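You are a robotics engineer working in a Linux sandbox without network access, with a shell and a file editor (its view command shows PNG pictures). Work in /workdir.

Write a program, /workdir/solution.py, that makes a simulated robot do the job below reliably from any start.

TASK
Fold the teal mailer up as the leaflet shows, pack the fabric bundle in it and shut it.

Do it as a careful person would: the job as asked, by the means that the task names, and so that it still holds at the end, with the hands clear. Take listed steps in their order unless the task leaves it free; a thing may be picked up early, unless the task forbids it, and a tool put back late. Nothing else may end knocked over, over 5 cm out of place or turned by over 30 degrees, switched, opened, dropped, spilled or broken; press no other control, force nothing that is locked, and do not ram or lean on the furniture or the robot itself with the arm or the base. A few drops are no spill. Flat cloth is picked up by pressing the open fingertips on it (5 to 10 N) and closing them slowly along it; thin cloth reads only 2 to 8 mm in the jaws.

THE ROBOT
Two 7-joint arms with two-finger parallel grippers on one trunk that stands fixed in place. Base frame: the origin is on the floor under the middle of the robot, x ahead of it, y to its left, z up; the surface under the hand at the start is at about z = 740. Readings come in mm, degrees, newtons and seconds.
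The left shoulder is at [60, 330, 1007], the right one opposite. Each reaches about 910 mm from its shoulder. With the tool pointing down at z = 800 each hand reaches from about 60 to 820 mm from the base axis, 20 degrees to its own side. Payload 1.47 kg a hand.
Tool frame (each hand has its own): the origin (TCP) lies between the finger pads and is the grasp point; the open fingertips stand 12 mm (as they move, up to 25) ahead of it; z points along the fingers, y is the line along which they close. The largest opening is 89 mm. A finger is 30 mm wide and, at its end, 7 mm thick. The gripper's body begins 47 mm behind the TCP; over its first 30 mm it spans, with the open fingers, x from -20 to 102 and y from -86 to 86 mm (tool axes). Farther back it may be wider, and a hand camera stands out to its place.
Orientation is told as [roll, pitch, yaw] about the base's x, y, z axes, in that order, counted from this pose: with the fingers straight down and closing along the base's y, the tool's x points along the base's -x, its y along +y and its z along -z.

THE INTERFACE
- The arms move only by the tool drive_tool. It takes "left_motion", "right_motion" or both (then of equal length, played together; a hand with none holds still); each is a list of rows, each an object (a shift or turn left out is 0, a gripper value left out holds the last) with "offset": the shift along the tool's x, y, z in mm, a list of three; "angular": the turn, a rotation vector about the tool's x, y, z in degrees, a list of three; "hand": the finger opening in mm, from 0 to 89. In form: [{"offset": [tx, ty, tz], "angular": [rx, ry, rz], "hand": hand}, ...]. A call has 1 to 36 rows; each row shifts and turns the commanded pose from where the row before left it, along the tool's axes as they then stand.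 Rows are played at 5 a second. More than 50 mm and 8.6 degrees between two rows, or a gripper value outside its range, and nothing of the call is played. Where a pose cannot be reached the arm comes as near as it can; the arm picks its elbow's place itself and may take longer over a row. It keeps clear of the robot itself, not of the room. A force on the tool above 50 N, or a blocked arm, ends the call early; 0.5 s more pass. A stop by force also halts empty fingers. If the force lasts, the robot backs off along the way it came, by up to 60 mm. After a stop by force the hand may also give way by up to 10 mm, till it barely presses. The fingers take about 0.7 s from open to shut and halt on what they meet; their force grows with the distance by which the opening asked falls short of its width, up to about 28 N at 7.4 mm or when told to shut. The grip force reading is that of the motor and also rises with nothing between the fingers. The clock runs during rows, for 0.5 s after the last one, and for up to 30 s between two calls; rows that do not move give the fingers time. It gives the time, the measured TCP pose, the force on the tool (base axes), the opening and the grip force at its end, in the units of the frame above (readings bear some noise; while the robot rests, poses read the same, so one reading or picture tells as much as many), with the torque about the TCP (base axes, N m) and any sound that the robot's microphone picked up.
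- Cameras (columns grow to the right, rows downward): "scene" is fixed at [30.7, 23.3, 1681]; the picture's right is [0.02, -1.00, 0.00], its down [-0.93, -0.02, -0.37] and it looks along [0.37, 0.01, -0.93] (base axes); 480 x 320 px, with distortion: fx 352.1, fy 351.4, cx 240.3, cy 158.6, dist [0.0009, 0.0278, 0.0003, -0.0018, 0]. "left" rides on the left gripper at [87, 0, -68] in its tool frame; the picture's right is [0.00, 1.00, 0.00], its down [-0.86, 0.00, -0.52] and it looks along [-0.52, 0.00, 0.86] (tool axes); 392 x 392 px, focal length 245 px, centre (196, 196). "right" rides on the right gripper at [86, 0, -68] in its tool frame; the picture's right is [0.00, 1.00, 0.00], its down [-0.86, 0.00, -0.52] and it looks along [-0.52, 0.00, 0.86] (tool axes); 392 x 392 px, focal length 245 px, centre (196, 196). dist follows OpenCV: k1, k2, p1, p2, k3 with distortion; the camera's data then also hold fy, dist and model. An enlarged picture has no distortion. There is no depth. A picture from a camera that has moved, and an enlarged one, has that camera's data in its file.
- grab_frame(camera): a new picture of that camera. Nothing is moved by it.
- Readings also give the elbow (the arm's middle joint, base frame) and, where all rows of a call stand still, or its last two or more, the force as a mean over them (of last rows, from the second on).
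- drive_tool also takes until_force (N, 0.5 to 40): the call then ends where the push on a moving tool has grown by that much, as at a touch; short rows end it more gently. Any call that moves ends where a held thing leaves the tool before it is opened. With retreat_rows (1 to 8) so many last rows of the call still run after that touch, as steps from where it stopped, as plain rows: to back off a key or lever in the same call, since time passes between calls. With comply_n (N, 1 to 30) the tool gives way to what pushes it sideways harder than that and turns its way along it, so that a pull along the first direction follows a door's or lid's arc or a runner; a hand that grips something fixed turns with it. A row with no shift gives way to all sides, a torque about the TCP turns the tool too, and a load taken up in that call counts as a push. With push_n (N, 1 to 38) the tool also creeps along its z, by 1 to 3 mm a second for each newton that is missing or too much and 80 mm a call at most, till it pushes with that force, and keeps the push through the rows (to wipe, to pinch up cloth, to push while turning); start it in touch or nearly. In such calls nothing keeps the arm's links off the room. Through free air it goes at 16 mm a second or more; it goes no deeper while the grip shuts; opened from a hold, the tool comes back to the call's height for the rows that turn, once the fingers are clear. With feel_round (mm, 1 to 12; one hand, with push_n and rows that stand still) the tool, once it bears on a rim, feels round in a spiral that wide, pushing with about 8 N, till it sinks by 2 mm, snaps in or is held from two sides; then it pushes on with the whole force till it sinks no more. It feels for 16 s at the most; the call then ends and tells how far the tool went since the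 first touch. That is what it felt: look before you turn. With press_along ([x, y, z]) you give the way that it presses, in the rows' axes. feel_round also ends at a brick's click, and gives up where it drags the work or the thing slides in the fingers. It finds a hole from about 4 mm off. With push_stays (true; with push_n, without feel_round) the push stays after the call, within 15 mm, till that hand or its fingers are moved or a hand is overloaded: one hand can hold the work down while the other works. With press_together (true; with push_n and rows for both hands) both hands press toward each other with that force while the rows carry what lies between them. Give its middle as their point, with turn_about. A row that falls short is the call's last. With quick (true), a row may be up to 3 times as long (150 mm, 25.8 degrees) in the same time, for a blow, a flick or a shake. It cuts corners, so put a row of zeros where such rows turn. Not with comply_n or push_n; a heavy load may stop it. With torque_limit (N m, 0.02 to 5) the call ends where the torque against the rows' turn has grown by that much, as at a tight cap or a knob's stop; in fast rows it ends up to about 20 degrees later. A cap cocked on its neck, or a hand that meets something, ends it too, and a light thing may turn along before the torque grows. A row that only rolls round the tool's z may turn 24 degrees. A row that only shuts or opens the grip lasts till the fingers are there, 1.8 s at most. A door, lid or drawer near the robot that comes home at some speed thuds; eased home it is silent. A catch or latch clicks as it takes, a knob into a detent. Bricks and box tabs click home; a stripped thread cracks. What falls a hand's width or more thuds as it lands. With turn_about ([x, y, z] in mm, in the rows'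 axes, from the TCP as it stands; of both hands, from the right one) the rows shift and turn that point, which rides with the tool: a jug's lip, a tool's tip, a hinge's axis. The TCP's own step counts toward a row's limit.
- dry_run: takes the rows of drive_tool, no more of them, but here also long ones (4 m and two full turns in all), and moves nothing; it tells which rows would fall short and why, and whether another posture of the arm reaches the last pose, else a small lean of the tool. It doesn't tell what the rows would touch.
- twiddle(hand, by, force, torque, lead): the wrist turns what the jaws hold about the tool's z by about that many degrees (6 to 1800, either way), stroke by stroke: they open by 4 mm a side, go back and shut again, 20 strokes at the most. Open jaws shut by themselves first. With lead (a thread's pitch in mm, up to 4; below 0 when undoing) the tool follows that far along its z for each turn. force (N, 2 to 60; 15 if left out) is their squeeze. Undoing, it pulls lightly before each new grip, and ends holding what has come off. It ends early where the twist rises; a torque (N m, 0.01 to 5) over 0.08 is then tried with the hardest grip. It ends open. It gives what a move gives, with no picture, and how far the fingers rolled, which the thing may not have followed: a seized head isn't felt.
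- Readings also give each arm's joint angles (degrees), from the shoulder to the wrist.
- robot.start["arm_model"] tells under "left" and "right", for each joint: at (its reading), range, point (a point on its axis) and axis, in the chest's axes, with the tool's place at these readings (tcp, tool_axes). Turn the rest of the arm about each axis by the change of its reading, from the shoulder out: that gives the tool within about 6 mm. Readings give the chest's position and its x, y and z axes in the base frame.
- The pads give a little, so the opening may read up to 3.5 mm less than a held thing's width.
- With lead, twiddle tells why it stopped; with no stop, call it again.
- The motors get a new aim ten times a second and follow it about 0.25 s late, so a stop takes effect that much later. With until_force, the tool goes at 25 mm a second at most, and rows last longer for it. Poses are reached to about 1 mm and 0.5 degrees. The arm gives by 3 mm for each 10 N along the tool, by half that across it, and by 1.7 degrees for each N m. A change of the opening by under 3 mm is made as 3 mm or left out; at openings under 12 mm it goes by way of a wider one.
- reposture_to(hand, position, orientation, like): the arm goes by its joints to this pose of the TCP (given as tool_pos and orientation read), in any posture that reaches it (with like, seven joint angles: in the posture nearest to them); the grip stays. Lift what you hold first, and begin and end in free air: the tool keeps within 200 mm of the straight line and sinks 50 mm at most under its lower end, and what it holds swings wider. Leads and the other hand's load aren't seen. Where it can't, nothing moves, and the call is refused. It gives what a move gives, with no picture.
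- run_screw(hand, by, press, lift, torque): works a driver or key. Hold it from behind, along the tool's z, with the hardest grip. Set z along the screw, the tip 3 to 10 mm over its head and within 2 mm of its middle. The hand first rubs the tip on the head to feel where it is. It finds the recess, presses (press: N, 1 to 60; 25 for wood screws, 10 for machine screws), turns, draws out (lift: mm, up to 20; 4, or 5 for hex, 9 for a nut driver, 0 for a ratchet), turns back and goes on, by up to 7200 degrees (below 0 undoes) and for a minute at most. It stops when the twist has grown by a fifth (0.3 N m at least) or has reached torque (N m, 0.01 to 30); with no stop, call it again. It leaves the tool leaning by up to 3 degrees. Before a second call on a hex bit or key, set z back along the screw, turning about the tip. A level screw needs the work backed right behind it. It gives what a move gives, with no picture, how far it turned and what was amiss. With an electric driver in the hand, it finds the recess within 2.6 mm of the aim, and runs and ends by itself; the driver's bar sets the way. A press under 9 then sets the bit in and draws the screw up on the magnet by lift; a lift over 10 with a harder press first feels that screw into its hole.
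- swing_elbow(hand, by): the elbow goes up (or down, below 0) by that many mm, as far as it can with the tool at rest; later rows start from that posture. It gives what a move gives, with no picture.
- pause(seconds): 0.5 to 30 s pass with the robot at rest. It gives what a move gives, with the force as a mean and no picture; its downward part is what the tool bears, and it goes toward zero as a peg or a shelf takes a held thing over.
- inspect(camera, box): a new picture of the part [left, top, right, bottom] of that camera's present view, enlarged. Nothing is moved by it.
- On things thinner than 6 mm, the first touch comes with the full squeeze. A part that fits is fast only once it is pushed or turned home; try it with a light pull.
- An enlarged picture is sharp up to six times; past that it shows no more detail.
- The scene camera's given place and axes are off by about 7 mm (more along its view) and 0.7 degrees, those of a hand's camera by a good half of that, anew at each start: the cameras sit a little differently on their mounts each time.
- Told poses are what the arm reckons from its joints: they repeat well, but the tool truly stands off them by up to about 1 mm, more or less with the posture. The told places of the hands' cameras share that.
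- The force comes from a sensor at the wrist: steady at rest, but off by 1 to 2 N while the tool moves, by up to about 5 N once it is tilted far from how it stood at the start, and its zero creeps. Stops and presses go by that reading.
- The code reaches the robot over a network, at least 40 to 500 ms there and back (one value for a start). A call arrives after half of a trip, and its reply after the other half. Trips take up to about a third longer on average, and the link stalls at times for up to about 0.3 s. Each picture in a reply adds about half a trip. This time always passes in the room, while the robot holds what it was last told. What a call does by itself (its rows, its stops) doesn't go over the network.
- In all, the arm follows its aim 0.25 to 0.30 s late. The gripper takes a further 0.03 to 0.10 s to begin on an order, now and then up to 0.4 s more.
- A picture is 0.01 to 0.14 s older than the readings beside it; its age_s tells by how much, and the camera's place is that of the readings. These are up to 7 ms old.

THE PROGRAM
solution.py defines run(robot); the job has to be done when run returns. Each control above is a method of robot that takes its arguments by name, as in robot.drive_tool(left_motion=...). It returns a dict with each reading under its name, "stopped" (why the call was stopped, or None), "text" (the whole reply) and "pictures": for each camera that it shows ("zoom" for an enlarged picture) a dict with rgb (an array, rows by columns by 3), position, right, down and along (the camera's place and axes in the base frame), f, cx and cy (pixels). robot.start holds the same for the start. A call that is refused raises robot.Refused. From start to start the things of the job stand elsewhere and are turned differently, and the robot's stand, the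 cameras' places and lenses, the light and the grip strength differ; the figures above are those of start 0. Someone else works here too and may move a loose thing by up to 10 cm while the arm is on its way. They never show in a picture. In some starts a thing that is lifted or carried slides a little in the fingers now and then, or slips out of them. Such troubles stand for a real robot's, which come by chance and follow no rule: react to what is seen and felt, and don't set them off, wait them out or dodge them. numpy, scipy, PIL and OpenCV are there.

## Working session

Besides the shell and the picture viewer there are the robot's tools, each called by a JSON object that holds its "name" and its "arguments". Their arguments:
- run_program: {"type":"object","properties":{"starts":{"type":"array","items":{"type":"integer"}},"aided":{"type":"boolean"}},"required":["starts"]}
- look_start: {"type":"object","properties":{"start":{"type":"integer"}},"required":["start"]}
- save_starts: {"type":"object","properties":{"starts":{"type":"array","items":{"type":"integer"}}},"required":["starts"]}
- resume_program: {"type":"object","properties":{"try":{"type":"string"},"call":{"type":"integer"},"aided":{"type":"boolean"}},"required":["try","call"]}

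Start 0 reads:
t: 0.0
left_tool_pos: [394.7, 241.8, 1039.7]
left_orientation: [0.1, 0.1, 0.1]
left_force: [0.0, 0.0, 0.0]
left_torque: [0.0, 0.0, 0.0]
left_opening: 88.8
left_finger_force: 0.1
left_joint angles: [69.5, -37.2, -41.3, 128.5, -23.8, 82.1, -141.8]
left_elbow: [40.9, 478.9, 1263.9]
right_tool_pos: [630.0, -208.3, 975.6]
right_orientation: [0.0, 0.0, 0.0]
right_force: [0.0, 0.0, 0.0]
right_torque: [0.0, 0.0, 0.0]
right_opening: 88.8
right_finger_force: 0.0
right_joint angles: [-24.9, 29.5, 48.5, 86.2, -22.5, 74.5, -154.0]
right_elbow: [235.1, -368.0, 1245.0]
chest position: [-0.0, 0.1, 1006.9]
chest axes: [[1.0, 0.0004, 0.0], [-0.0004, 1.0, 0.0], [0.0, 0.0, 1.0]]
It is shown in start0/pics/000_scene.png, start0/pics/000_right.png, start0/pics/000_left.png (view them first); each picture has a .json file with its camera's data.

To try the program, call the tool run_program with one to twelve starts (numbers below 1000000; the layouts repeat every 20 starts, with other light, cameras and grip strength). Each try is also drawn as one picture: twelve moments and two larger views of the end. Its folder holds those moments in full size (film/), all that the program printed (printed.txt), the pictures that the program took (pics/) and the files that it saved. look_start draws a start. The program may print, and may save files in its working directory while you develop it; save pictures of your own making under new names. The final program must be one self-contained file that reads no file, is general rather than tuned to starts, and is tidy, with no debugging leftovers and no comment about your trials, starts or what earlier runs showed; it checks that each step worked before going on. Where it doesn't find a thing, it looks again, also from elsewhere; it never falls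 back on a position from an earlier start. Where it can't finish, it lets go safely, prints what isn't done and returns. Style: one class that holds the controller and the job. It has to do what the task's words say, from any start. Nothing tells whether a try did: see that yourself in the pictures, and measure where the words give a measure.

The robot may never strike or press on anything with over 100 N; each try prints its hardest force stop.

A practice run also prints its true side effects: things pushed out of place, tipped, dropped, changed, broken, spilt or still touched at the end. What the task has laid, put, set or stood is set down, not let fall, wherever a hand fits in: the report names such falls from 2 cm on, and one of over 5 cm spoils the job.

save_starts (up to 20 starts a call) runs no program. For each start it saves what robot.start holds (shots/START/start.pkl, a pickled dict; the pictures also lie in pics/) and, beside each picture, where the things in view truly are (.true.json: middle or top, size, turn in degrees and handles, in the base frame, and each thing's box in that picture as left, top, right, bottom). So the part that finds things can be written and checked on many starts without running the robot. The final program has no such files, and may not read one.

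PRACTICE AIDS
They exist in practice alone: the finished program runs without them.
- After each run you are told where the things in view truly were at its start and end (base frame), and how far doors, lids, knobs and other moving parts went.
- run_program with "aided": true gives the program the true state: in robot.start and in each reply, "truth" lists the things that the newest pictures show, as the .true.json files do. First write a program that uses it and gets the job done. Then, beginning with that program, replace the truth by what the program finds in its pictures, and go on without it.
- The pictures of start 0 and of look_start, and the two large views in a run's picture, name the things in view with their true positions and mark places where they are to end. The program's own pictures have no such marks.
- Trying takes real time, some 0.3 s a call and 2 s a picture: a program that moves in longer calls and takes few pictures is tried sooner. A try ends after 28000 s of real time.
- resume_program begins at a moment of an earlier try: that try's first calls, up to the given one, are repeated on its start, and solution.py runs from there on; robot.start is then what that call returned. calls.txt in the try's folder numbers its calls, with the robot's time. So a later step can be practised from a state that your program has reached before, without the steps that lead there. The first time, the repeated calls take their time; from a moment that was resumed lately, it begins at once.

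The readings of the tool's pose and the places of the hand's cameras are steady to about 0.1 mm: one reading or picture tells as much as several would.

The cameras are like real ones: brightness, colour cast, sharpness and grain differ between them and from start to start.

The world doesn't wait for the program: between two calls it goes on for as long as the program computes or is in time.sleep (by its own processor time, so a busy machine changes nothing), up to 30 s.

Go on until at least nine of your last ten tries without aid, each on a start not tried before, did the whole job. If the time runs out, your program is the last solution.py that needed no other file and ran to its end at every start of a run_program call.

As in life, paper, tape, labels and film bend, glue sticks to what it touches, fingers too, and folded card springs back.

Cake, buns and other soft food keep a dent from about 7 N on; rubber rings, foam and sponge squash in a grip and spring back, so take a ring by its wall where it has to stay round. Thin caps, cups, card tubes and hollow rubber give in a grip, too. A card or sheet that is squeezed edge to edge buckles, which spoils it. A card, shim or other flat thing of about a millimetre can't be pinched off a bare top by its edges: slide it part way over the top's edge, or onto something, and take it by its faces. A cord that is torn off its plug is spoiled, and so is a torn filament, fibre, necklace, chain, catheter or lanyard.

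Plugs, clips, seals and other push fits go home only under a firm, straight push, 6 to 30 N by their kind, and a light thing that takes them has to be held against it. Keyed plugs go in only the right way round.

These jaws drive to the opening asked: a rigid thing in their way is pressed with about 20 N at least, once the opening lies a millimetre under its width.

```bash
cd /workdir; ls -laR . | head -50; cat start0/pics/*.json; nproc; free -g; python3 -c "import cv2, scipy, numpy; print(cv2.__version__, scipy.__version__, numpy.__version__)"
```

```text
.:
total 16
drwxr-xr-x  4 agent agent 4096 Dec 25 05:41 .
drwxr-xr-x 22 root  root  4096 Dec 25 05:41 ..
drwxr-xr-x  2 agent agent 4096 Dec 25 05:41 pics
drwxr-xr-x  3 agent agent 4096 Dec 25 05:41 start0

./pics:
total 8
drwxr-xr-x 2 agent agent 4096 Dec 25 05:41 .
drwxr-xr-x 4 agent agent 4096 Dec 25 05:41 ..

./start0:
total 12
drwxr-xr-x 3 agent agent 4096 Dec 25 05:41 .
drwxr-xr-x 4 agent agent 4096 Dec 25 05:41 ..
drwxr-xr-x 2 agent agent 4096 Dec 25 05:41 pics

./start0/pics:
total 548
drwxr-xr-x 2 agent agent   4096 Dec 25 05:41 .
drwxr-xr-x 3 agent agent   4096 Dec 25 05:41 ..
-rw-r--r-- 1 agent agent    194 Jan  1  1970 000_left.json
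-rw-r--r-- 1 agent agent 187663 Jan  1  1970 000_left.png
-rw-r--r-- 1 agent agent    193 Jan  1  1970 000_right.json
-rw-r--r-- 1 agent agent 144353 Jan  1  1970 000_right.png
-rw-r--r-- 1 agent agent    271 Jan  1  1970 000_scene.json
-rw-r--r-- 1 agent agent 204270 Jan  1  1970 000_scene.png
{"position": [308.0, 242.4, 1107.5], "right": [-0.0007, 1.0, 0.0037], "down": [0.8566, -0.0013, 0.5159], "along": [0.5159, 0.0035, -0.8566], "f": 245.3, "cx": 196.0, "cy": 196.0, "age_s": 0.108}{"position": [544.8, -206.8, 1043.8], "right": [0.0016, 1.0, 0.002], "down": [0.8559, -0.0024, 0.5172], "along": [0.5172, 0.0009, -0.8559], "f": 245.3, "cx": 196.0, "cy": 196.0, "age_s": 0.125}{"position": [30.7, 23.3, 1681.0], "right": [0.021, -0.9998, 0.0], "down": [-0.9295, -0.0195, -0.3682], "along": [0.3682, 0.0077, -0.9297], "f": 352.1, "cx": 240.3, "cy": 158.6, "fy": 351.4, "dist": [0.0009, 0.0278, 0.0003, -0.0018, 0], "model": "radial", "age_s": 0.108}2
               total        used        free      shared  buff/cache   available
Mem:               3           0           3           0           0           3
Swap:              0           0           0
4.12.0 1.16.1 2.3.5
```

View /workdir/start0/pics/000_scene.png

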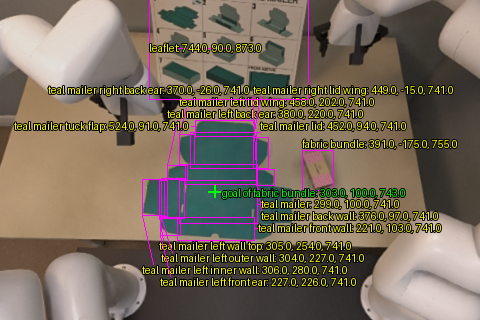

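View /workdir/start0/pics/000_right.png

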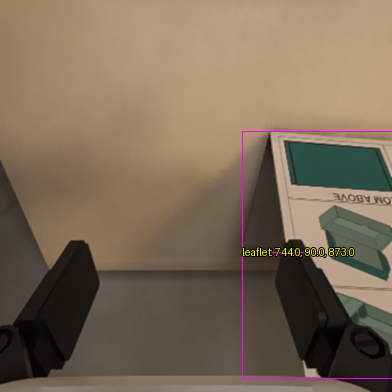

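View /workdir/start0/pics/000_left.png

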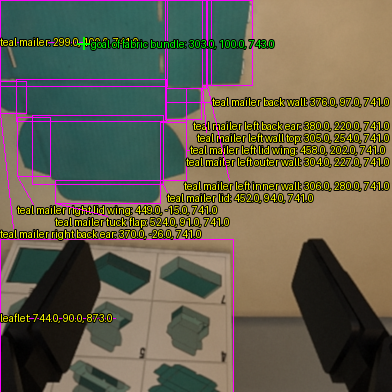

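{"name": "save_starts", "arguments": {"starts": [0,1,2,3,4,5,6,7,8,9,10,11,12,13,14,15,16,17,18,19]}}

```text
shots/0: start.pkl, pics/000_scene.true.json, pics/000_right.true.json, pics/000_left.true.json
shots/1: start.pkl, pics/000_scene.true.json, pics/000_right.true.json, pics/000_left.true.json
shots/2: start.pkl, pics/000_scene.true.json, pics/000_right.true.json, pics/000_left.true.json
shots/3: start.pkl, pics/000_scene.true.json, pics/000_right.true.json, pics/000_left.true.json
shots/4: start.pkl, pics/000_scene.true.json, pics/000_right.true.json, pics/000_left.true.json
shots/5: start.pkl, pics/000_scene.true.json, pics/000_right.true.json, pics/000_left.true.json
shots/6: start.pkl, pics/000_scene.true.json, pics/000_right.true.json, pics/000_left.true.json
shots/7: start.pkl, pics/000_scene.true.json, pics/000_right.true.json, pics/000_left.true.json
shots/8: start.pkl, pics/000_scene.true.json, pics/000_right.true.json, pics/000_left.true.json
shots/9: start.pkl, pics/000_scene.true.json, pics/000_right.true.json, pics/000_left.true.json
shots/10: start.pkl, pics/000_scene.true.json, pics/000_right.true.json, pics/000_left.true.json
shots/11: start.pkl, pics/000_scene.true.json, pics/000_right.true.json, pics/000_left.true.json
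shots/12: start.pkl, pics/000_scene.true.json, pics/000_right.true.json, pics/000_left.true.json
shots/13: start.pkl, pics/000_scene.true.json, pics/000_right.true.json, pics/000_left.true.json
shots/14: start.pkl, pics/000_scene.true.json, pics/000_right.true.json, pics/000_left.true.json
shots/15: start.pkl, pics/000_scene.true.json, pics/000_right.true.json, pics/000_left.true.json
shots/16: start.pkl, pics/000_scene.true.json, pics/000_right.true.json, pics/000_left.true.json
shots/17: start.pkl, pics/000_scene.true.json, pics/000_right.true.json, pics/000_left.true.json
shots/18: start.pkl, pics/000_scene.true.json, pics/000_right.true.json, pics/000_left.true.json
shots/19: start.pkl, pics/000_scene.true.json, pics/000_right.true.json, pics/000_left.true.json
```

```bash
cd /workdir; ls shots/0 shots/0/pics; cat shots/0/pics/000_scene.true.json; echo; python3 -c "
import pickle
d=pickle.load(open('shots/0/start.pkl','rb'))
for k,v in d.items():
    if k=='pictures':
        for c,p in v.items(): print(c,{a:(b.shape if a=='rgb' else b) for a,b in p.items()})
    else: print(k,v)
"
```

```text
shots/0:
pics
start.pkl

shots/0/pics:
000_left.json
000_left.png
000_left.true.json
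000_right.json
000_right.png
000_right.true.json
000_scene.json
000_scene.png
000_scene.true.json
{"time_s": 0.0, "things": [{"name": "teal mailer", "centre": [299.0, 100.0, 741.0], "size": [206.0, 108.0, 3.0], "yaw": -92.0, "tilt": 0, "foot_top_z": [740.0, 743.0], "box": [179, 180, 257, 223]}, {"name": "fabric bundle", "centre": [391.0, -175.0, 755.0], "size": [104.0, 52.0, 29.0], "yaw": -163.0, "tilt": 0, "foot_top_z": [740.0, 769.0], "box": [302, 150, 333, 190]}, {"name": "teal mailer inside", "top": [303.0, 100.0, 743.0], "size": [162.0, 81.0], "yaw": -92.0}, {"name": "teal mailer left back ear", "centre": [380.0, 220.0, 741.0], "handles": [[376.0, 239.0, 741.0]], "moves": "turns", "axis": [1.0, -0.04, 0.0], "pivot": [381.0, 197.0, 741.0], "now": 0.0, "shut_open": [90.0, 0.0], "box": [167, 165, 187, 179]}, {"name": "teal mailer left lid wing", "centre": [458.0, 202.0, 741.0], "handles": [[470.0, 215.0, 741.0]], "moves": "turns", "axis": [1.0, -0.04, 0.0], "pivot": [454.0, 186.0, 741.0], "now": 0.0, "shut_open": [90.0, 0.0], "box": [179, 134, 194, 164]}, {"name": "teal mailer left wall top", "centre": [305.0, 254.0, 741.0], "moves": "turns", "axis": [1.0, -0.04, 0.0], "pivot": [304.0, 250.0, 741.0], "now": 0.0, "shut_open": [90.0, 0.0], "box": [159, 180, 167, 216]}, {"name": "teal mailer left outer wall", "centre": [304.0, 227.0, 741.0], "moves": "turns", "axis": [1.0, -0.04, 0.0], "pivot": [303.0, 203.0, 741.0], "now": 0.0, "shut_open": [90.0, 0.0], "box": [161, 178, 184, 218]}, {"name": "teal mailer left inner wall", "centre": [306.0, 280.0, 741.0], "handles": [[306.0, 295.0, 741.0]], "moves": "turns", "axis": [1.0, -0.04, 0.0], "pivot": [305.0, 257.0, 741.0], "now": 0.0, "shut_open": [90.0, 0.0], "box": [142, 179, 164, 215]}, {"name": "teal mailer back wall", "centre":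 [376.0, 97.0, 741.0], "moves": "turns", "axis": [-0.04, -1.0, 0.0], "pivot": [353.0, 98.0, 741.0], "now": -0.0, "shut_open": [90.0, 0.0], "box": [185, 164, 257, 184]}, {"name": "teal mailer lid", "centre": [452.0, 94.0, 741.0], "moves": "turns", "axis": [-0.04, -1.0, 0.0], "pivot": [399.0, 96.0, 741.0], "now": -0.0, "shut_open": [90.0, 0.0], "box": [190, 132, 256, 168]}, {"name": "teal mailer left front ear", "centre": [227.0, 226.0, 741.0], "handles": [[232.0, 244.0, 741.0]], "moves": "turns", "axis": [1.0, -0.04, 0.0], "pivot": [224.0, 203.0, 741.0], "now": -0.0, "shut_open": [90.0, 0.0], "box": [160, 217, 180, 235]}, {"name": "leaflet", "centre": [744.0, 90.0, 873.0], "size": [420.0, 193.0, 265.0], "yaw": -95.0, "tilt": 0, "foot_top_z": [740.0, 1005.0], "box": [149, -5, 308, 99]}, {"name": "teal mailer right lid wing", "centre": [449.0, -15.0, 741.0], "handles": [[461.0, -29.0, 741.0]], "moves": "turns", "axis": [-1.0, 0.04, 0.0], "pivot": [447.0, 2.0, 741.0], "now": 0.0, "shut_open": [90.0, 0.0], "box": [253, 137, 268, 168]}, {"name": "teal mailer tuck flap", "centre": [524.0, 91.0, 741.0], "handles": [[536.0, 90.0, 741.0]], "moves": "turns", "axis": [-0.04, -1.0, 0.0], "pivot": [504.0, 92.0, 741.0], "now": -0.0, "shut_open": [90.0, 0.0], "box": [195, 120, 254, 136]}, {"name": "teal mailer front wall", "centre": [221.0, 103.0, 741.0], "moves": "turns", "axis": [0.04, 1.0, 0.0], "pivot": [245.0, 102.0, 741.0], "now": 0.0, "shut_open": [90.0, 0.0], "box": [177, 217, 254, 240]}, {"name": "teal mailer right back ear", "centre": [370.0, -26.0, 741.0], "handles": [[365.0, -45.0, 741.0]], "moves": "turns", "axis": [-1.0, 0.04, 0.0], "pivot": [373.0, -3.0, 741.0], "now": 0.0, "shut_open": [90.0, 0.0], "box": [256, 169, 274, 185]}]}
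stopped None
text t: 0.0
left_tool_pos: [394.7, 241.8, 1039.7]
left_orientation: [0.1, 0.1, 0.1]
left_force: [0.0, 0.0, 0.0]
left_torque: [0.0, 0.0, 0.0]
left_opening: 88.8
left_finger_force: 0.1
left_joint angles: [69.5, -37.2, -41.3, 128.5, -23.8, 82.1, -141.8]
left_elbow: [40.9, 478.9, 1263.9]
right_tool_pos: [630.0, -208.3, 975.6]
right_orientation: [0.0, 0.0, 0.0]
right_force: [0.0, 0.0, 0.0]
right_torque: [0.0, 0.0, 0.0]
right_opening: 88.8
right_finger_force: 0.0
right_joint angles: [-24.9, 29.5, 48.5, 86.2, -22.5, 74.5, -154.0]
right_elbow: [235.1, -368.0, 1245.0]
chest position: [-0.0, 0.1, 1006.9]
chest axes: [[1.0, 0.0004, 0.0], [-0.0004, 1.0, 0.0], [0.0, 0.0, 1.0]]
t 0.0
left_tool_pos [394.7, 241.8, 1039.7]
left_orientation [0.1, 0.1, 0.1]
left_force [0.0, 0.0, 0.0]
left_torque [0.0, 0.0, 0.0]
left_opening 88.8
left_finger_force 0.1
left_joint angles [69.5, -37.2, -41.3, 128.5, -23.8, 82.1, -141.8]
left_elbow [40.9, 478.9, 1263.9]
right_tool_pos [630.0, -208.3, 975.6]
right_orientation [0.0, 0.0, 0.0]
right_force [0.0, 0.0, 0.0]
right_torque [0.0, 0.0, 0.0]
right_opening 88.8
right_finger_force 0.0
right_joint angles [-24.9, 29.5, 48.5, 86.2, -22.5, 74.5, -154.0]
right_elbow [235.1, -368.0, 1245.0]
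chest position [-0.0, 0.1, 1006.9]
chest axes [[1.0, 0.0004, 0.0], [-0.0004, 1.0, 0.0], [0.0, 0.0, 1.0]]
scene {'position': array([  30.7,   23.3, 1681. ]), 'right': array([ 0.021 , -0.9998,  0.    ]), 'down': array([-0.9295, -0.0195, -0.3682]), 'along': array([ 0.3682,  0.0077, -0.9297]), 'f': 352.1, 'cx': 240.3, 'cy': 158.6, 'fy': 351.4, 'dist': array([ 0.0009,  0.0278,  0.0003, -0.0018,  0.    ]), 'model': 'radial', 'age_s': 0.108, 'rgb': (320, 480, 3)}
right {'position': array([ 544.8, -206.8, 1043.8]), 'right': array([0.0016, 1.    , 0.002 ]), 'down': array([ 0.8559, -0.0024,  0.5172]), 'along': array([ 0.5172,  0.0009, -0.8559]), 'f': 245.3, 'cx': 196.0, 'cy': 196.0, 'age_s': 0.125, 'rgb': (392, 392, 3)}
left {'position': array([ 308. ,  242.4, 1107.5]), 'right': array([-7.0e-04,  1.0e+00,  3.7e-03]), 'down': array([ 0.8566, -0.0013,  0.5159]), 'along': array([ 0.5159,  0.0035, -0.8566]), 'f': 245.3, 'cx': 196.0, 'cy': 196.0, 'age_s': 0.108, 'rgb': (392, 392, 3)}
arm_model {'left': {'at': [69.51, -37.23, -41.29, 128.47, -23.8, 82.13, -141.85], 'range': [[-175.0, 175.0], [-116.0, 118.0], [-175.0, 175.0], [-3.0, 181.0], [-175.0, 175.0], [-95.0, 178.0], [-175.0, 175.0]], 'point': [[60.0, 330.0, 0.0], [60.0, 330.0, 0.0], [-2.1, 496.0, 233.3], [41.4, 478.8, 257.2], [335.5, 288.2, 279.6], [335.5, 288.2, 279.6], [395.2, 241.5, 182.4]], 'axis': [[0.0, 0.0, -1.0], [0.9367, 0.35, 0.0], [0.2118, -0.5667, -0.7962], [0.5199, 0.7552, -0.3992], [-0.7797, 0.6105, 0.1394], [0.6165, 0.7873, 0.0003], [0.0017, -0.0018, 1.0]], 'slides': [False, False, False, False, False, False, False], 'tcp': [394.9, 241.8, 32.6], 'tool_axes': [[-1.0, -0.0015, 0.0017], [-0.0015, 1.0, 0.0018], [-0.0017, 0.0018, -1.0]]}, 'right': {'at': [-24.93, 29.46, 48.53, 86.21, -22.49, 74.49, -154.01], 'range': [[-175.0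, 175.0], [-116.0, 118.0], [-175.0, 175.0], [-3.0, 181.0], [-175.0, 175.0], [-95.0, 178.0], [-175.0, 175.0]], 'point': [[60.0, -330.0, 0.0], [60.0, -330.0, 0.0], [190.7, -390.8, 255.1], [234.7, -367.8, 238.0], [561.7, -241.7, 215.4], [561.7, -241.7, 215.4], [630.0, -208.4, 118.4]], 'axis': [[0.0, 0.0, 1.0], [0.4215, 0.9068, 0.0], [0.4461, -0.2074, 0.8707], [-0.3124, 0.8755, 0.3686], [0.8664, 0.4217, -0.2675], [-0.4377, 0.8991, -0.0001], [-0.0001, -0.0001, -1.0]], 'slides': [False, False, False, False, False, False, False], 'tcp': [630.0, -208.4, -31.4], 'tool_axes': [[-1.0, 0.0006, 0.0001], [0.0006, 1.0, -0.0001], [-0.0001, -0.0001, -1.0]]}}
```

```bash
cd /workdir; python3 -c "
import pickle,numpy as np,cv2
ims=[]
for i in range(20):
    d=pickle.load(open(f'shots/{i}/start.pkl','rb'))
    im=d['pictures']['scene']['rgb'].copy()
    cv2.putText(im,str(i),(5,20),0,0.7,(255,255,0),2)
    ims.append(im)
g=np.vstack([np.hstack(ims[r*4:r*4+4]) for r in range(5)])
cv2.imwrite('all.png',g[:,:,::-1])
"
```

```text
(no output)
```

View /workdir/all.png

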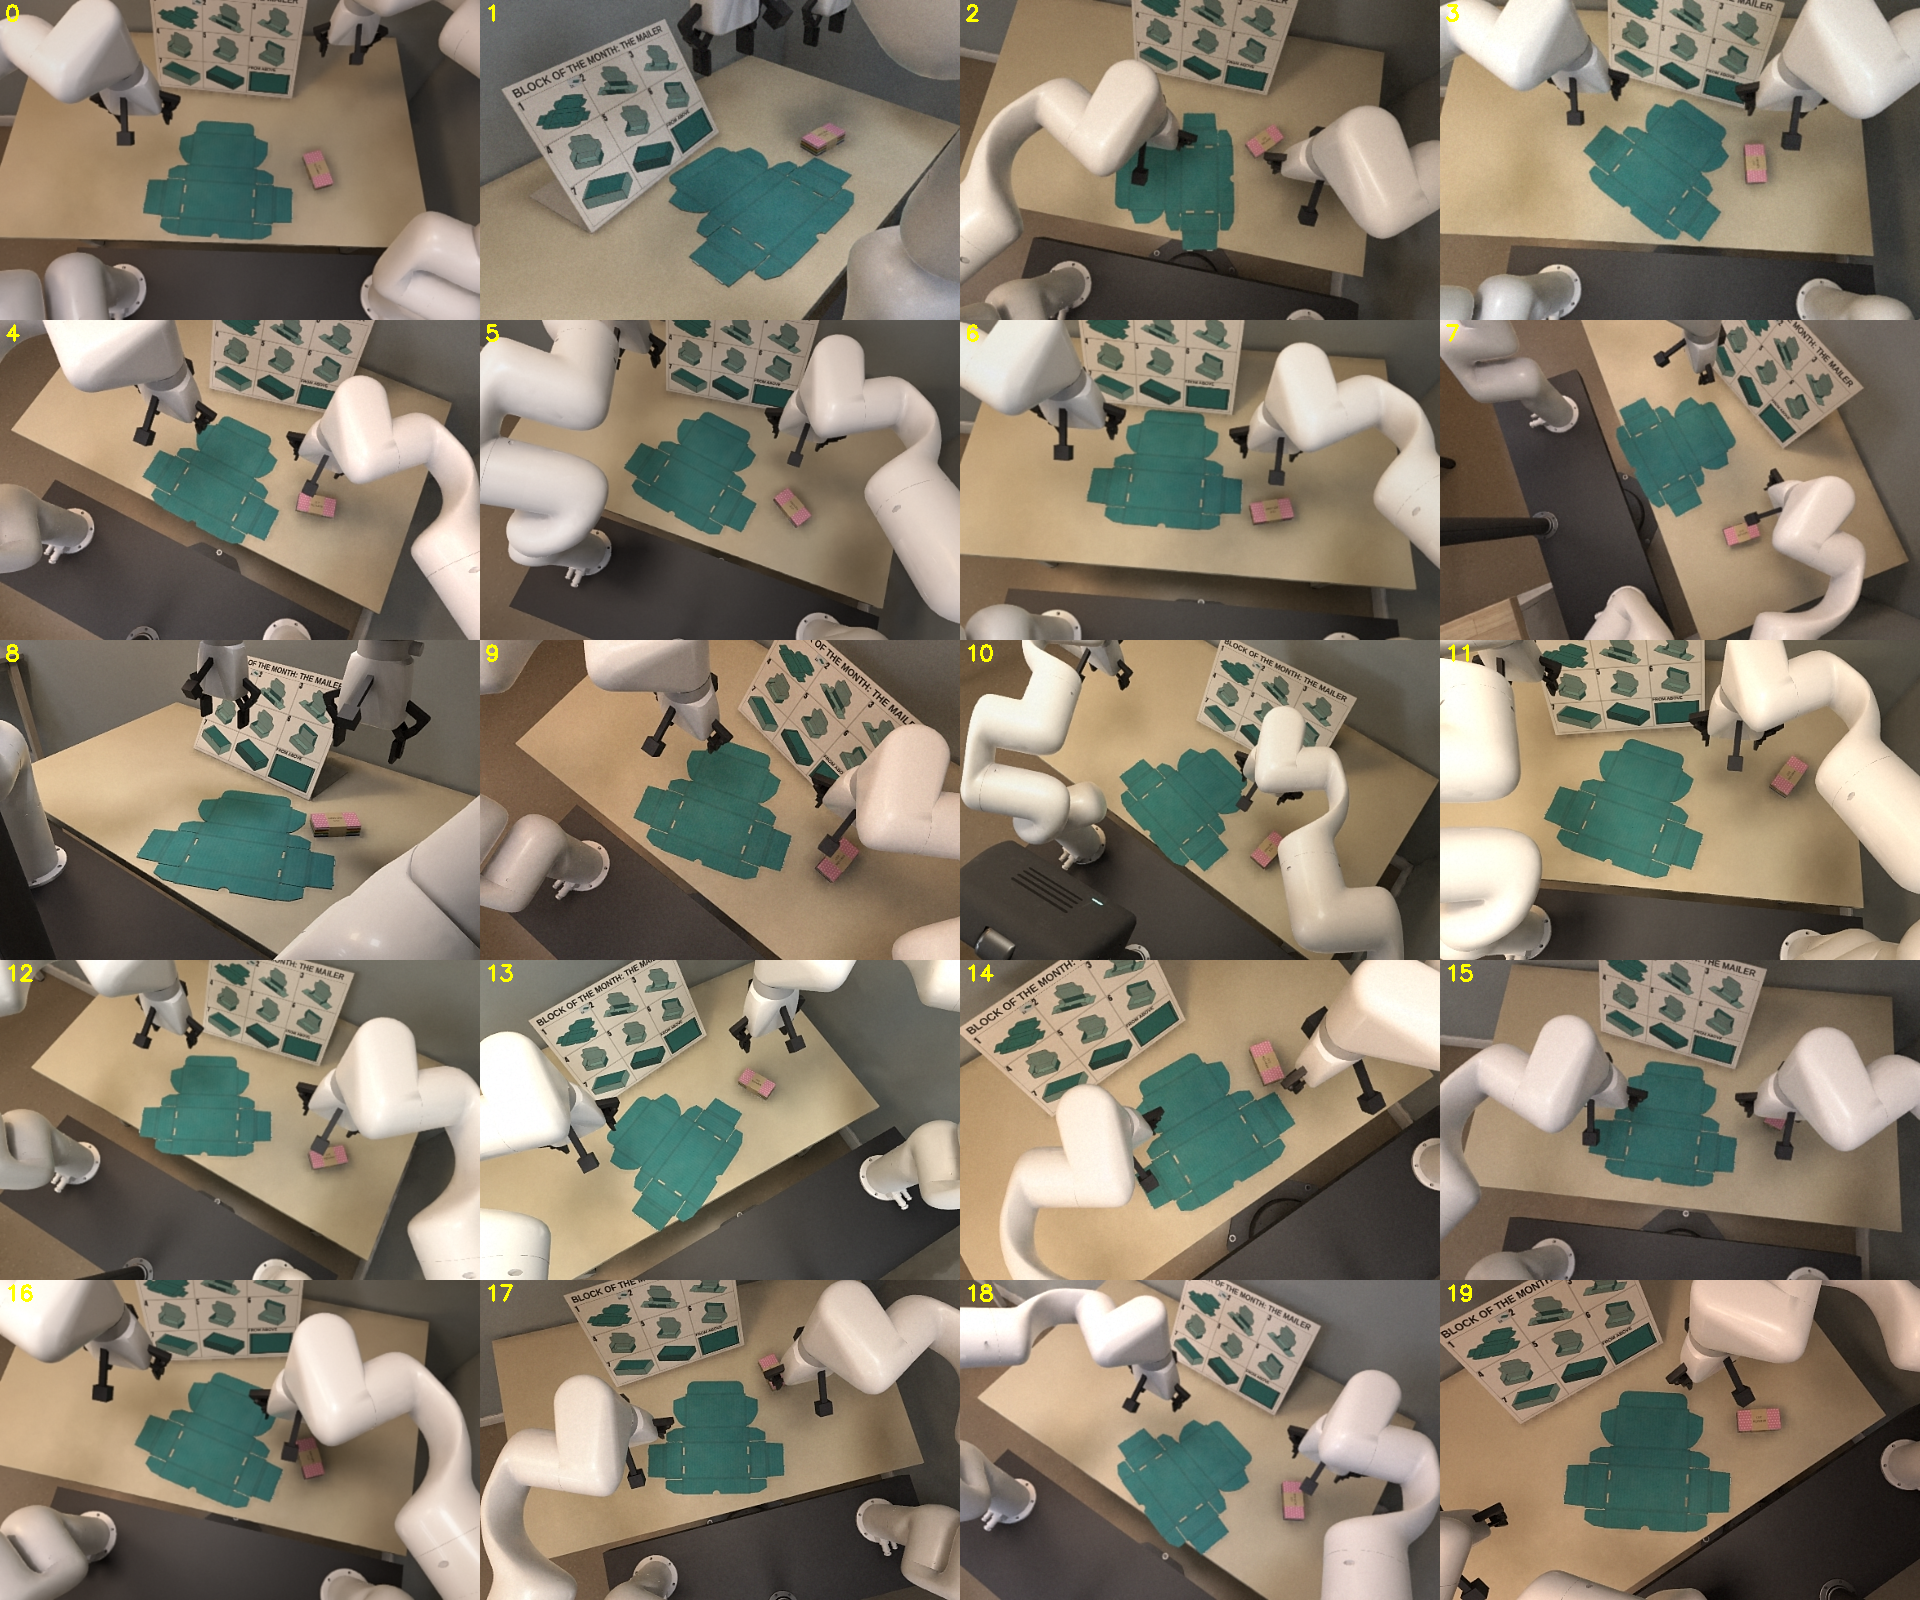

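```bash
cd /workdir; python3 -c "
import pickle,json,numpy as np
for i in range(20):
    d=pickle.load(open(f'shots/{i}/start.pkl','rb'))
    T={}
    for c in ['scene','left','right']:
        for t in json.load(open(f'shots/{i}/pics/000_{c}.true.json'))['things']: T[t['name']]=t
    m=T['teal mailer'];b=T.get('fabric bundle');l=T['leaflet']
    print(i,'M',m['centre'],m['size'],m['yaw'],'B',b and (b['centre'],b['size'],b['yaw']),'L',l['centre'],l['yaw'],l['size'])
    print('     ',d['left_tool_pos'],d['left_orientation'],d['right_tool_pos'],d['right_orientation'],d['chest position'],d['pictures']['scene']['position'],d['pictures']['scene']['f'], d['pictures']['scene']['rgb'].shape)
"
```

```text
0 M [299.0, 100.0, 741.0] [206.0, 108.0, 3.0] -92.0 B ([391.0, -175.0, 755.0], [104.0, 52.0, 29.0], -163.0) L [744.0, 90.0, 873.0] -95.0 [420.0, 193.0, 265.0]
      [394.7, 241.8, 1039.7] [0.1, 0.1, 0.1] [630.0, -208.3, 975.6] [0.0, 0.0, 0.0] [-0.0, 0.1, 1006.9] [  30.7   23.3 1681. ] 352.1 (320, 480, 3)Traceback (most recent call last):
  File "<string>", line 8, in <module>
    m=T['teal mailer'];b=T.get('fabric bundle');l=T['leaflet']
                                                  ~^^^^^^^^^^^
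KeyError: 'leaflet'
```

```bash
cd /workdir; cat > solution.py <<'E'
import numpy as np
def run(robot):
    r=robot.inspect(camera='scene',box=[15,15,255,235])
    print(r['text'])
    for b in ([15,60,135,160],[100,20,220,120],[60,100,180,200],[130,70,250,170],[80,140,200,240]):
        r=robot.inspect(camera='scene',box=b)
    r=robot.inspect(camera='scene',box=[180,135,380,295])
    print({k:(v if k!='rgb' else v.shape) for k,v in r['pictures']['zoom'].items()})
    print(robot.start.get('truth'))
    print(dir(robot))
E
```

```text
(no output)
```

{"name": "run_program", "arguments": {"starts": [1], "aided": true}}

```text
start 1: the program ran to its end; ended at 3 s after 7 calls; force stops 0; side effects: none; picture: runs/002_start1/film.png
truly, at the start (base frame, mm): teal mailer middle [352.0, 102.0, 741.0], turned -91.0 degrees; fabric bundle middle [412.0, -163.0, 755.0], turned 81.0 degrees; teal mailer inside top [356.0, 102.0, 743.0], turned -91.0 degrees; teal mailer right inner wall middle [348.0, -78.0, 741.0], turned to 0.0 degrees (shut 90.0, open 0.0); teal mailer right back ear middle [425.0, -23.0, 741.0], turned to 0.0 degrees (shut 90.0, open 0.0); teal mailer right wall top middle [348.0, -52.0, 741.0], turned to 0.0 degrees (shut 90.0, open 0.0); teal mailer right lid wing middle [504.0, -11.0, 741.0], turned to 0.0 degrees (shut 90.0, open 0.0); teal mailer right outer wall middle [349.0, -25.0, 741.0], turned to 0.0 degrees (shut 90.0, open 0.0); teal mailer left back ear middle [432.0, 223.0, 741.0], turned to 0.0 degrees (shut 90.0, open 0.0); teal mailer right front ear middle [273.0, -19.0, 741.0], turned to -0.0 degrees (shut 90.0, open 0.0); teal mailer back wall middle [430.0, 100.0, 741.0], turned to -0.0 degrees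 (shut 90.0, open 0.0); teal mailer left outer wall middle [355.0, 229.0, 741.0], turned to 0.0 degrees (shut 90.0, open 0.0); teal mailer left lid wing middle [510.0, 207.0, 741.0], turned to 0.0 degrees (shut 90.0, open 0.0); teal mailer left wall top middle [356.0, 256.0, 741.0], turned to 0.0 degrees (shut 90.0, open 0.0); teal mailer lid middle [506.0, 98.0, 741.0], turned to -0.0 degrees (shut 90.0, open 0.0); teal mailer left inner wall middle [357.0, 282.0, 741.0], turned to 0.0 degrees (shut 90.0, open 0.0)
truly, at the end (base frame, mm): teal mailer middle [352.0, 102.0, 741.0], turned -91.0 degrees; fabric bundle middle [412.0, -163.0, 755.0], turned 81.0 degrees; teal mailer inside top [356.0, 102.0, 743.0], turned -91.0 degrees; teal mailer right inner wall middle [348.0, -78.0, 741.0], turned to 0.0 degrees (shut 90.0, open 0.0); teal mailer right back ear middle [425.0, -23.0, 741.0], turned to 0.0 degrees (shut 90.0, open 0.0); teal mailer right wall top middle [348.0, -52.0, 741.0], turned to 0.0 degrees (shut 90.0, open 0.0); teal mailer right lid wing middle [504.0, -11.0, 741.0], turned to 0.0 degrees (shut 90.0, open 0.0); teal mailer right outer wall middle [349.0, -25.0, 741.0], turned to 0.0 degrees (shut 90.0, open 0.0); teal mailer left back ear middle [432.0, 223.0, 741.0], turned to 0.0 degrees (shut 90.0, open 0.0); teal mailer right front ear middle [273.0, -19.0, 741.0], turned to -0.0 degrees (shut 90.0, open 0.0); teal mailer back wall middle [430.0, 100.0, 741.0], turned to -0.0 degrees (shut 90.0, open 0.0); teal mailer left outer wall middle [355.0, 229.0, 741.0], turned to 0.0 degrees (shut 90.0, open 0.0); teal mailer left lid wing middle [510.0, 207.0, 741.0], turned to 0.0 degrees (shut 90.0, open 0.0); teal mailer left wall top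 middle [356.0, 256.0, 741.0], turned to 0.0 degrees (shut 90.0, open 0.0); teal mailer lid middle [506.0, 98.0, 741.0], turned to -0.0 degrees (shut 90.0, open 0.0); teal mailer left inner wall middle [357.0, 282.0, 741.0], turned to 0.0 degrees (shut 90.0, open 0.0)
truly, parts that move: teal mailer right inner wall turns from 90 (shut) to 0 (open) degrees: 0 at the start, 0 to 0 on the way, 0 at the end; teal mailer right back ear turns from 90 (shut) to 0 (open) degrees: 0 at the start, 0 to 0 on the way, 0 at the end; teal mailer right wall top turns from 90 (shut) to 0 (open) degrees: 0 at the start, 0 to 0 on the way, 0 at the end; teal mailer right lid wing turns from 90 (shut) to 0 (open) degrees: 0 at the start, 0 to 0 on the way, 0 at the end; teal mailer right outer wall turns from 90 (shut) to 0 (open) degrees: 0 at the start, 0 to 0 on the way, 0 at the end; teal mailer left back ear turns from 90 (shut) to 0 (open) degrees: 0 at the start, 0 to 0 on the way, 0 at the end; teal mailer right front ear turns from 90 (shut) to 0 (open) degrees: -0 at the start, -0 to -0 on the way, -0 at the end; teal mailer back wall turns from 90 (shut) to 0 (open) degrees: -0 at the start, -0 to -0 on the way, -0 at the end
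name': 'teal mailer right lid wing', 'centre': [504.0, -11.0, 741.0], 'handles': [[516.0, -24.0, 741.0]], 'moves': 'turns', 'axis': [-1.0, 0.03, 0.0], 'pivot': [502.0, 6.0, 741.0], 'now': 0.0, 'shut_open': [90.0, 0.0]}, {'name': 'teal mailer right outer wall', 'centre': [349.0, -25.0, 741.0], 'moves': 'turns', 'axis': [-1.0, 0.03, 0.0], 'pivot': [350.0, -1.0, 741.0], 'now': 0.0, 'shut_open': [90.0, 0.0]}, {'name': 'teal mailer left back ear', 'centre': [432.0, 223.0, 741.0], 'handles': [[428.0, 242.0, 741.0]], 'moves': 'turns', 'axis': [1.0, -0.03, 0.0], 'pivot': [433.0, 200.0, 741.0], 'now': 0.0, 'shut_open': [90.0, 0.0]}, {'name': 'teal mailer right front ear', 'centre': [273.0, -19.0, 741.0], 'handles': [[276.0, -38.0, 741.0]], 'moves': 'turns', 'axis': [-1.0, 0.03, 0.0], 'pivot': [271.0, 4.0, 741.0], 'now': -0.0, 'shut_open': [90.0, 0.0]}, {'name': 'teal mailer back wall', 'centre': [430.0, 100.0, 741.0], 'moves': 'turns', 'axis': [-0.03, -1.0, 0.0], 'pivot': [406.0, 101.0, 741.0], 'now': -0.0, 'shut_open': [90.0, 0.0]}, {'name': 'teal mailer left outer wall', 'centre': [355.0, 229.0, 741.0], 'moves': 'turns', 'axis': [1.0, -0.03, 0.0], 'pivot': [355.0, 205.0, 741.0], 'now': 0.0, 'shut_open': [90.0, 0.0]}, {'name': 'teal mailer left lid wing', 'centre': [510.0, 207.0, 741.0], 'handles': [[522.0, 220.0, 741.0]], 'moves': 'turns', 'axis': [1.0, -0.03, 0.0], 'pivot': [506.0, 190.0, 741.0], 'now': 0.0, 'shut_open': [90.0, 0.0]}, {'name': 'teal mailer left wall top', 'centre': [356.0, 256.0, 741.0], 'moves': 'turns', 'axis': [1.0, -0.03, 0.0], 'pivot': [356.0, 252.0, 741.0], 'now': 0.0, 'shut_open': [90.0, 0.0]}, {'name': 'teal mailer lid', 'centre': [506.0, 98.0, 741.0], 'moves': 'turns', 'axis': [-0.03, -1.0, 0.0], 'pivot': [453.0, 100.0, 741.0], 'now': -0.0, 'shut_open':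 [90.0, 0.0]}, {'name': 'teal mailer left inner wall', 'centre': [357.0, 282.0, 741.0], 'handles': [[357.0, 297.0, 741.0]], 'moves': 'turns', 'axis': [1.0, -0.03, 0.0], 'pivot': [356.0, 259.0, 741.0], 'now': 0.0, 'shut_open': [90.0, 0.0]}]
['Refused', '__class__', '__delattr__', '__dict__', '__dir__', '__doc__', '__eq__', '__firstlineno__', '__format__', '__ge__', '__getattr__', '__getattribute__', '__getstate__', '__gt__', '__hash__', '__init__', '__init_subclass__', '__le__', '__lt__', '__module__', '__ne__', '__new__', '__reduce__', '__reduce_ex__', '__repr__', '__setattr__', '__sizeof__', '__static_attributes__', '__str__', '__subclasshook__', '__weakref__', '_answer', '_n', 'start']
```

```bash
cd /workdir; ls -R runs/002_start1; cat runs/002_start1/calls.txt; head -c 1500 runs/002_start1/printed.txt; python3 -c "
import pickle,json,numpy as np
for i in range(20):
    d=pickle.load(open(f'shots/{i}/start.pkl','rb'))
    T={}
    for c in ['scene','left','right']:
        for t in json.load(open(f'shots/{i}/pics/000_{c}.true.json'))['things']: T[t['name']]=t
    m=T.get('teal mailer');b=T.get('fabric bundle');l=T.get('leaflet')
    print(i,'M',m and (m['centre'],m['size'],m['yaw']),'B',b and (b['centre'],b['size'],b['yaw']),'L',l and (l['centre'],l['yaw'],l['size']))
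    print('     ',d['left_tool_pos'],d['left_orientation'],d['right_tool_pos'],d['right_orientation'],d['chest position'],d['pictures']['scene']['position'],d['pictures']['scene']['f'], d['pictures']['scene']['rgb'].shape)
"
```

```text
runs/002_start1:
calls.txt
film
film.png
pics
printed.txt
solution.py

runs/002_start1/film:
00_0s.png
01_0s.png
02_0s.png
03_0s.png
04_0s.png
05_0s.png
06_3s.png
07_3s.png
08_3s.png
09_3s.png
10_3s.png
11_3s.png

runs/002_start1/pics:
000_left.json
000_left.png
000_right.json
000_right.png
000_scene.json
000_scene.png
001_zoom.json
001_zoom.png
002_zoom.json
002_zoom.png
003_zoom.json
003_zoom.png
004_zoom.json
004_zoom.png
005_zoom.json
005_zoom.png
006_zoom.json
006_zoom.png
007_zoom.json
007_zoom.png
1 0.2 s inspect
2 0.6 s inspect
3 0.9 s inspect
4 1.3 s inspect
5 1.6 s inspect
6 1.9 s inspect
7 2.3 s inspect
1.45 times; it has an f, cx and cy of its own
{'position': array([  15.8,  654.7, 1347.7]), 'right': array([-0.7451, -0.667 ,  0.    ]), 'down': array([-0.4003,  0.4472, -0.7999]), 'along': array([ 0.5335, -0.596 , -0.6002]), 'f': 861.8, 'cx': 160.5, 'cy': 47.2, 'age_s': 0.079, 'rgb': (320, 480, 3)}
[{'name': 'teal mailer', 'centre': [352.0, 102.0, 741.0], 'size': [206.0, 108.0, 3.0], 'yaw': -91.0, 'tilt': 0, 'foot_top_z': [740.0, 743.0]}, {'name': 'fabric bundle', 'centre': [412.0, -163.0, 755.0], 'size': [104.0, 52.0, 29.0], 'yaw': 81.0, 'tilt': 0, 'foot_top_z': [740.0, 769.0]}, {'name': 'teal mailer inside', 'top': [356.0, 102.0, 743.0], 'size': [162.0, 81.0], 'yaw': -91.0}, {'name': 'teal mailer right inner wall', 'centre': [348.0, -78.0, 741.0], 'handles': [[347.0, -93.0, 741.0]], 'moves': 'turns', 'axis': [-1.0, 0.03, 0.0], 'pivot': [348.0, -55.0, 741.0], 'now': 0.0, 'shut_open': [90.0, 0.0]}, {'name': 'teal mailer right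 back ear', 'centre': [425.0, -23.0, 741.0], 'handles': [[421.0, -42.0, 741.0]], 'moves': 'turns', 'axis': [-1.0, 0.03, 0.0], 'pivot': [428.0, 0.0, 741.0], 'now': 0.0, 'shut_open': [90.0, 0.0]}, {'name': 'teal mailer right wall top', 'centre': [348.0, -52.0, 741.0], 'moves': 'turns', 'axis': [-1.0, 0.03, 0.0], 'pivot': [348.0, -48.0, 741.0], 'now': 0.0, 'shut_open': [90.0, 0.0]}, {'name': 'teal mailer right lid wing', 'centre': [504.0, -11.0, 741.0], 'handles': [[516.0, -24.0, 741.0]], 'moves': 'turns', 'axis': [-1.0, 0.03, 0.0], 'pivot': [502.0, 6.0, 740 M ([299.0, 100.0, 741.0], [206.0, 108.0, 3.0], -92.0) B ([391.0, -175.0, 755.0], [104.0, 52.0, 29.0], -163.0) L ([744.0, 90.0, 873.0], -95.0, [420.0, 193.0, 265.0])
      [394.7, 241.8, 1039.7] [0.1, 0.1, 0.1] [630.0, -208.3, 975.6] [0.0, 0.0, 0.0] [-0.0, 0.1, 1006.9] [  30.7   23.3 1681. ] 352.1 (320, 480, 3)
1 M ([352.0, 102.0, 741.0], [206.0, 108.0, 3.0], -91.0) B ([412.0, -163.0, 755.0], [104.0, 52.0, 29.0], 81.0) L None
      [424.9, 182.7, 1079.6] [0.0, 0.0, 0.0] [440.0, -143.9, 1018.9] [0.0, 0.0, 0.0] [0.0, -0.0, 1006.8] [  15.8  654.7 1347.7] 431.9 (320, 480, 3)
2 M ([419.0, 33.0, 741.0], [206.0, 108.0, 3.0], 11.0) B ([565.0, -135.0, 755.0], [104.0, 52.0, 29.0], -44.0) L None
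      [443.9, 128.8, 1038.8] [0.0, 0.1, 0.0] [431.9, -167.3, 1061.6] [0.1, -0.1, 0.0] [0.0, -0.2, 1006.9] [ 291.9    9.2 1702.2] 327.4 (320, 480, 3)
3 M ([351.0, 117.0, 741.0], [206.0, 108.0, 3.0], -124.0) B ([409.0, -164.0, 755.0], [104.0, 52.0, 29.0], 4.0) L ([714.0, 35.0, 873.0], -104.0, [420.0, 193.0, 265.0])
      [485.8, 222.7, 999.7] [0.0, -0.1, 0.0] [440.4, -142.6, 1060.4] [0.0, -0.1, 0.0] [-0.1, 0.1, 1007.1] [ 173.    14.7 1664.4] 342.8 (320, 480, 3)
4 M ([326.0, 35.0, 741.0], [206.0, 108.0, 3.0], -91.0) B ([427.0, -255.0, 755.0], [104.0, 52.0, 29.0], -76.0) L None
      [379.7, 96.1, 1076.6] [0.0, 0.0, 0.0] [452.4, -196.9, 982.0] [0.0, 0.0, 0.0] [0.0, 0.0, 1007.0] [ 153.6 -147.3 1674.4] 324.3 (320, 480, 3)
5 M ([333.0, 139.0, 741.0], [206.0, 108.0, 3.0], -100.0) B ([367.0, -167.0, 755.0], [104.0, 52.0, 29.0], 56.0) L ([738.0, 133.0, 873.0], -82.0, [420.0, 193.0, 265.0])
      [545.5, 333.6, 993.0] [0.0, -0.1, -0.1] [450.5, -103.9, 1006.5] [0.0, 0.1, 0.1] [0.1, 0.0, 1007.0] [  83.8  -52.9 1674.8] 327.2 (320, 480, 3)
6 M ([442.0, 117.0, 741.0], [206.0, 108.0, 3.0], -90.0) B ([401.0, -162.0, 755.0], [104.0, 52.0, 29.0], 103.0) L None
      [445.2, 248.0, 1044.6] [0.0, 0.0, 0.0] [449.2, -110.8, 996.9] [0.0, 0.0, 0.0] [0.0, -0.1, 1007.1] [  96.    13.3 1689.8] 379.4 (320, 480, 3)
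7 M ([320.0, 79.0, 741.0], [206.0, 108.0, 3.0], -83.0) B ([471.0, -246.0, 755.0], [104.0, 52.0, 29.0], -4.0) L ([734.0, 186.0, 873.0], -72.0, [420.0, 193.0, 265.0])
      [488.7, 215.9, 997.1] [0.0, 0.0, 0.1] [545.6, -190.6, 976.1] [0.1, -0.1, 0.2] [-0.1, -0.0, 1006.9] [ 297.9 -134.7 1742.6] 309.9 (320, 480, 3)
8 M ([331.0, 24.0, 741.0], [206.0, 108.0, 3.0], -66.0) B ([541.0, -98.0, 755.0], [104.0, 52.0, 29.0], 131.0) L None
      [441.7, 137.9, 991.6] [0.0, 0.0, 0.0] [428.6, -174.8, 1024.5] [0.0, 0.1, -0.1] [0.1, 0.1, 1007.1] [-199.9 -387.7 1340.6] 431.9 (320, 480, 3)
9 M ([334.0, 140.0, 741.0], [206.0, 108.0, 3.0], -72.0) B ([457.0, -162.0, 755.0], [104.0, 52.0, 29.0], -6.0) L None
      [404.5, 224.9, 1059.6] [0.0, -0.1, 0.0] [454.4, -88.3, 1015.4] [0.0, 0.0, 0.0] [0.0, -0.2, 1006.9] [ 175.7  -33.  1679.5] 366.2 (320, 480, 3)
10 M ([294.0, 185.0, 741.0], [206.0, 108.0, 3.0], -101.0) B ([368.0, -117.0, 755.0], [104.0, 52.0, 29.0], 174.0) L None
      [411.0, 451.9, 1077.0] [0.1, -0.1, 0.0] [389.8, -36.8, 1070.4] [0.0, 0.0, 0.0] [0.0, 0.0, 1007.1] [  -6.8 -165.5 1985.9] 431.9 (320, 480, 3)
11 M ([336.0, 136.0, 741.0], [206.0, 108.0, 3.0], -104.0) B ([509.0, -288.0, 755.0], [104.0, 52.0, 29.0], -32.0) L ([713.0, 170.0, 873.0], -81.0, [420.0, 193.0, 265.0])
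      [542.3, 320.0, 1034.5] [0.1, -0.1, -0.2] [450.2, -104.9, 1034.9] [-0.1, 0.1, 0.1] [0.0, 0.1, 1006.9] [  65.4  -52.6 1728. ] 397.9 (320, 480, 3)
12 M ([353.0, 68.0, 741.0], [206.0, 108.0, 3.0], -62.0) B ([438.0, -305.0, 755.0], [104.0, 52.0, 29.0], -49.0) L None
      [430.9, 169.0, 1051.1] [0.0, 0.0, 0.1] [398.0, -236.6, 1081.9] [0.0, -0.1, 0.0] [-0.2, 0.1, 1007.1] [ 103.8 -197.1 1696.9] 324.9 (320, 480, 3)
13 M ([366.0, 114.0, 741.0], [206.0, 108.0, 3.0], -62.0) B ([477.0, -174.0, 755.0], [104.0, 52.0, 29.0], -153.0) L None
      [423.1, 282.7, 1044.2] [-0.2, -0.1, 0.0] [442.5, -135.7, 1062.6] [0.0, 0.0, 0.0] [0.0, -0.1, 1007.2] [ 103.2  160.9 1659.4] 332.4 (320, 480, 3)
14 M ([391.0, 93.0, 741.0], [206.0, 108.0, 3.0], -93.0) B ([498.0, -133.0, 755.0], [104.0, 52.0, 29.0], 166.0) L None
      [475.9, 242.0, 977.8] [0.0, 0.0, 0.0] [380.6, -92.7, 1081.2] [0.0, 0.2, -0.2] [0.2, 0.0, 1006.9] [ 313.6  179.5 1730.8] 400.2 (320, 480, 3)
15 M ([398.0, 80.0, 741.0], [206.0, 108.0, 3.0], -92.0) B ([529.0, -235.0, 755.0], [104.0, 52.0, 29.0], 160.0) L None
      [427.9, 176.4, 1035.9] [0.0, 0.0, 0.1] [436.5, -154.8, 1049.4] [-0.1, -0.1, 0.1] [0.2, -0.2, 1006.9] [ 2.3030e+02 -4.0000e-01  1.7275e+03] 359.8 (320, 480, 3)
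16 M ([328.0, 89.0, 741.0], [206.0, 108.0, 3.0], -101.0) B ([381.0, -181.0, 755.0], [104.0, 52.0, 29.0], 26.0) L None
      [406.4, 221.6, 1081.1] [0.0, 0.0, 0.0] [380.3, -93.4, 1059.6] [0.0, 0.0, 0.0] [-0.0, -0.0, 1007.2] [ 148.4  -39.6 1695.6] 357.3 (320, 480, 3)
17 M ([344.0, 84.0, 741.0], [206.0, 108.0, 3.0], -103.0) B ([563.0, -152.0, 755.0], [104.0, 52.0, 29.0], -169.0) L None
      [401.3, 230.9, 1053.8] [0.0, 0.0, 0.1] [445.1, -129.2, 1056.2] [0.0, -0.1, 0.0] [-0.0, 0.1, 1007.0] [ 251.1   87.1 1717.4] 327.9 (320, 480, 3)
18 M ([338.0, -8.0, 741.0], [206.0, 108.0, 3.0], -107.0) B ([490.0, -317.0, 755.0], [104.0, 52.0, 29.0], 32.0) L None
      [455.3, 81.7, 992.2] [-0.1, 0.0, 0.2] [484.5, -307.3, 1037.0] [0.0, 0.0, 0.0] [0.2, 0.1, 1007.1] [ 113.6 -261.  1737.4] 363.6 (320, 480, 3)
19 M ([361.0, 239.0, 741.0], [206.0, 108.0, 3.0], -126.0) B ([351.0, -84.0, 755.0], [104.0, 52.0, 29.0], -120.0) L None
      [430.6, 506.9, 1051.8] [0.0, -0.1, 0.0] [462.1, 13.8, 1037.9] [0.0, 0.0, 0.0] [-0.1, -0.0, 1007.0] [ 275.1  190.2 1746.5] 403.4 (320, 480, 3)
```

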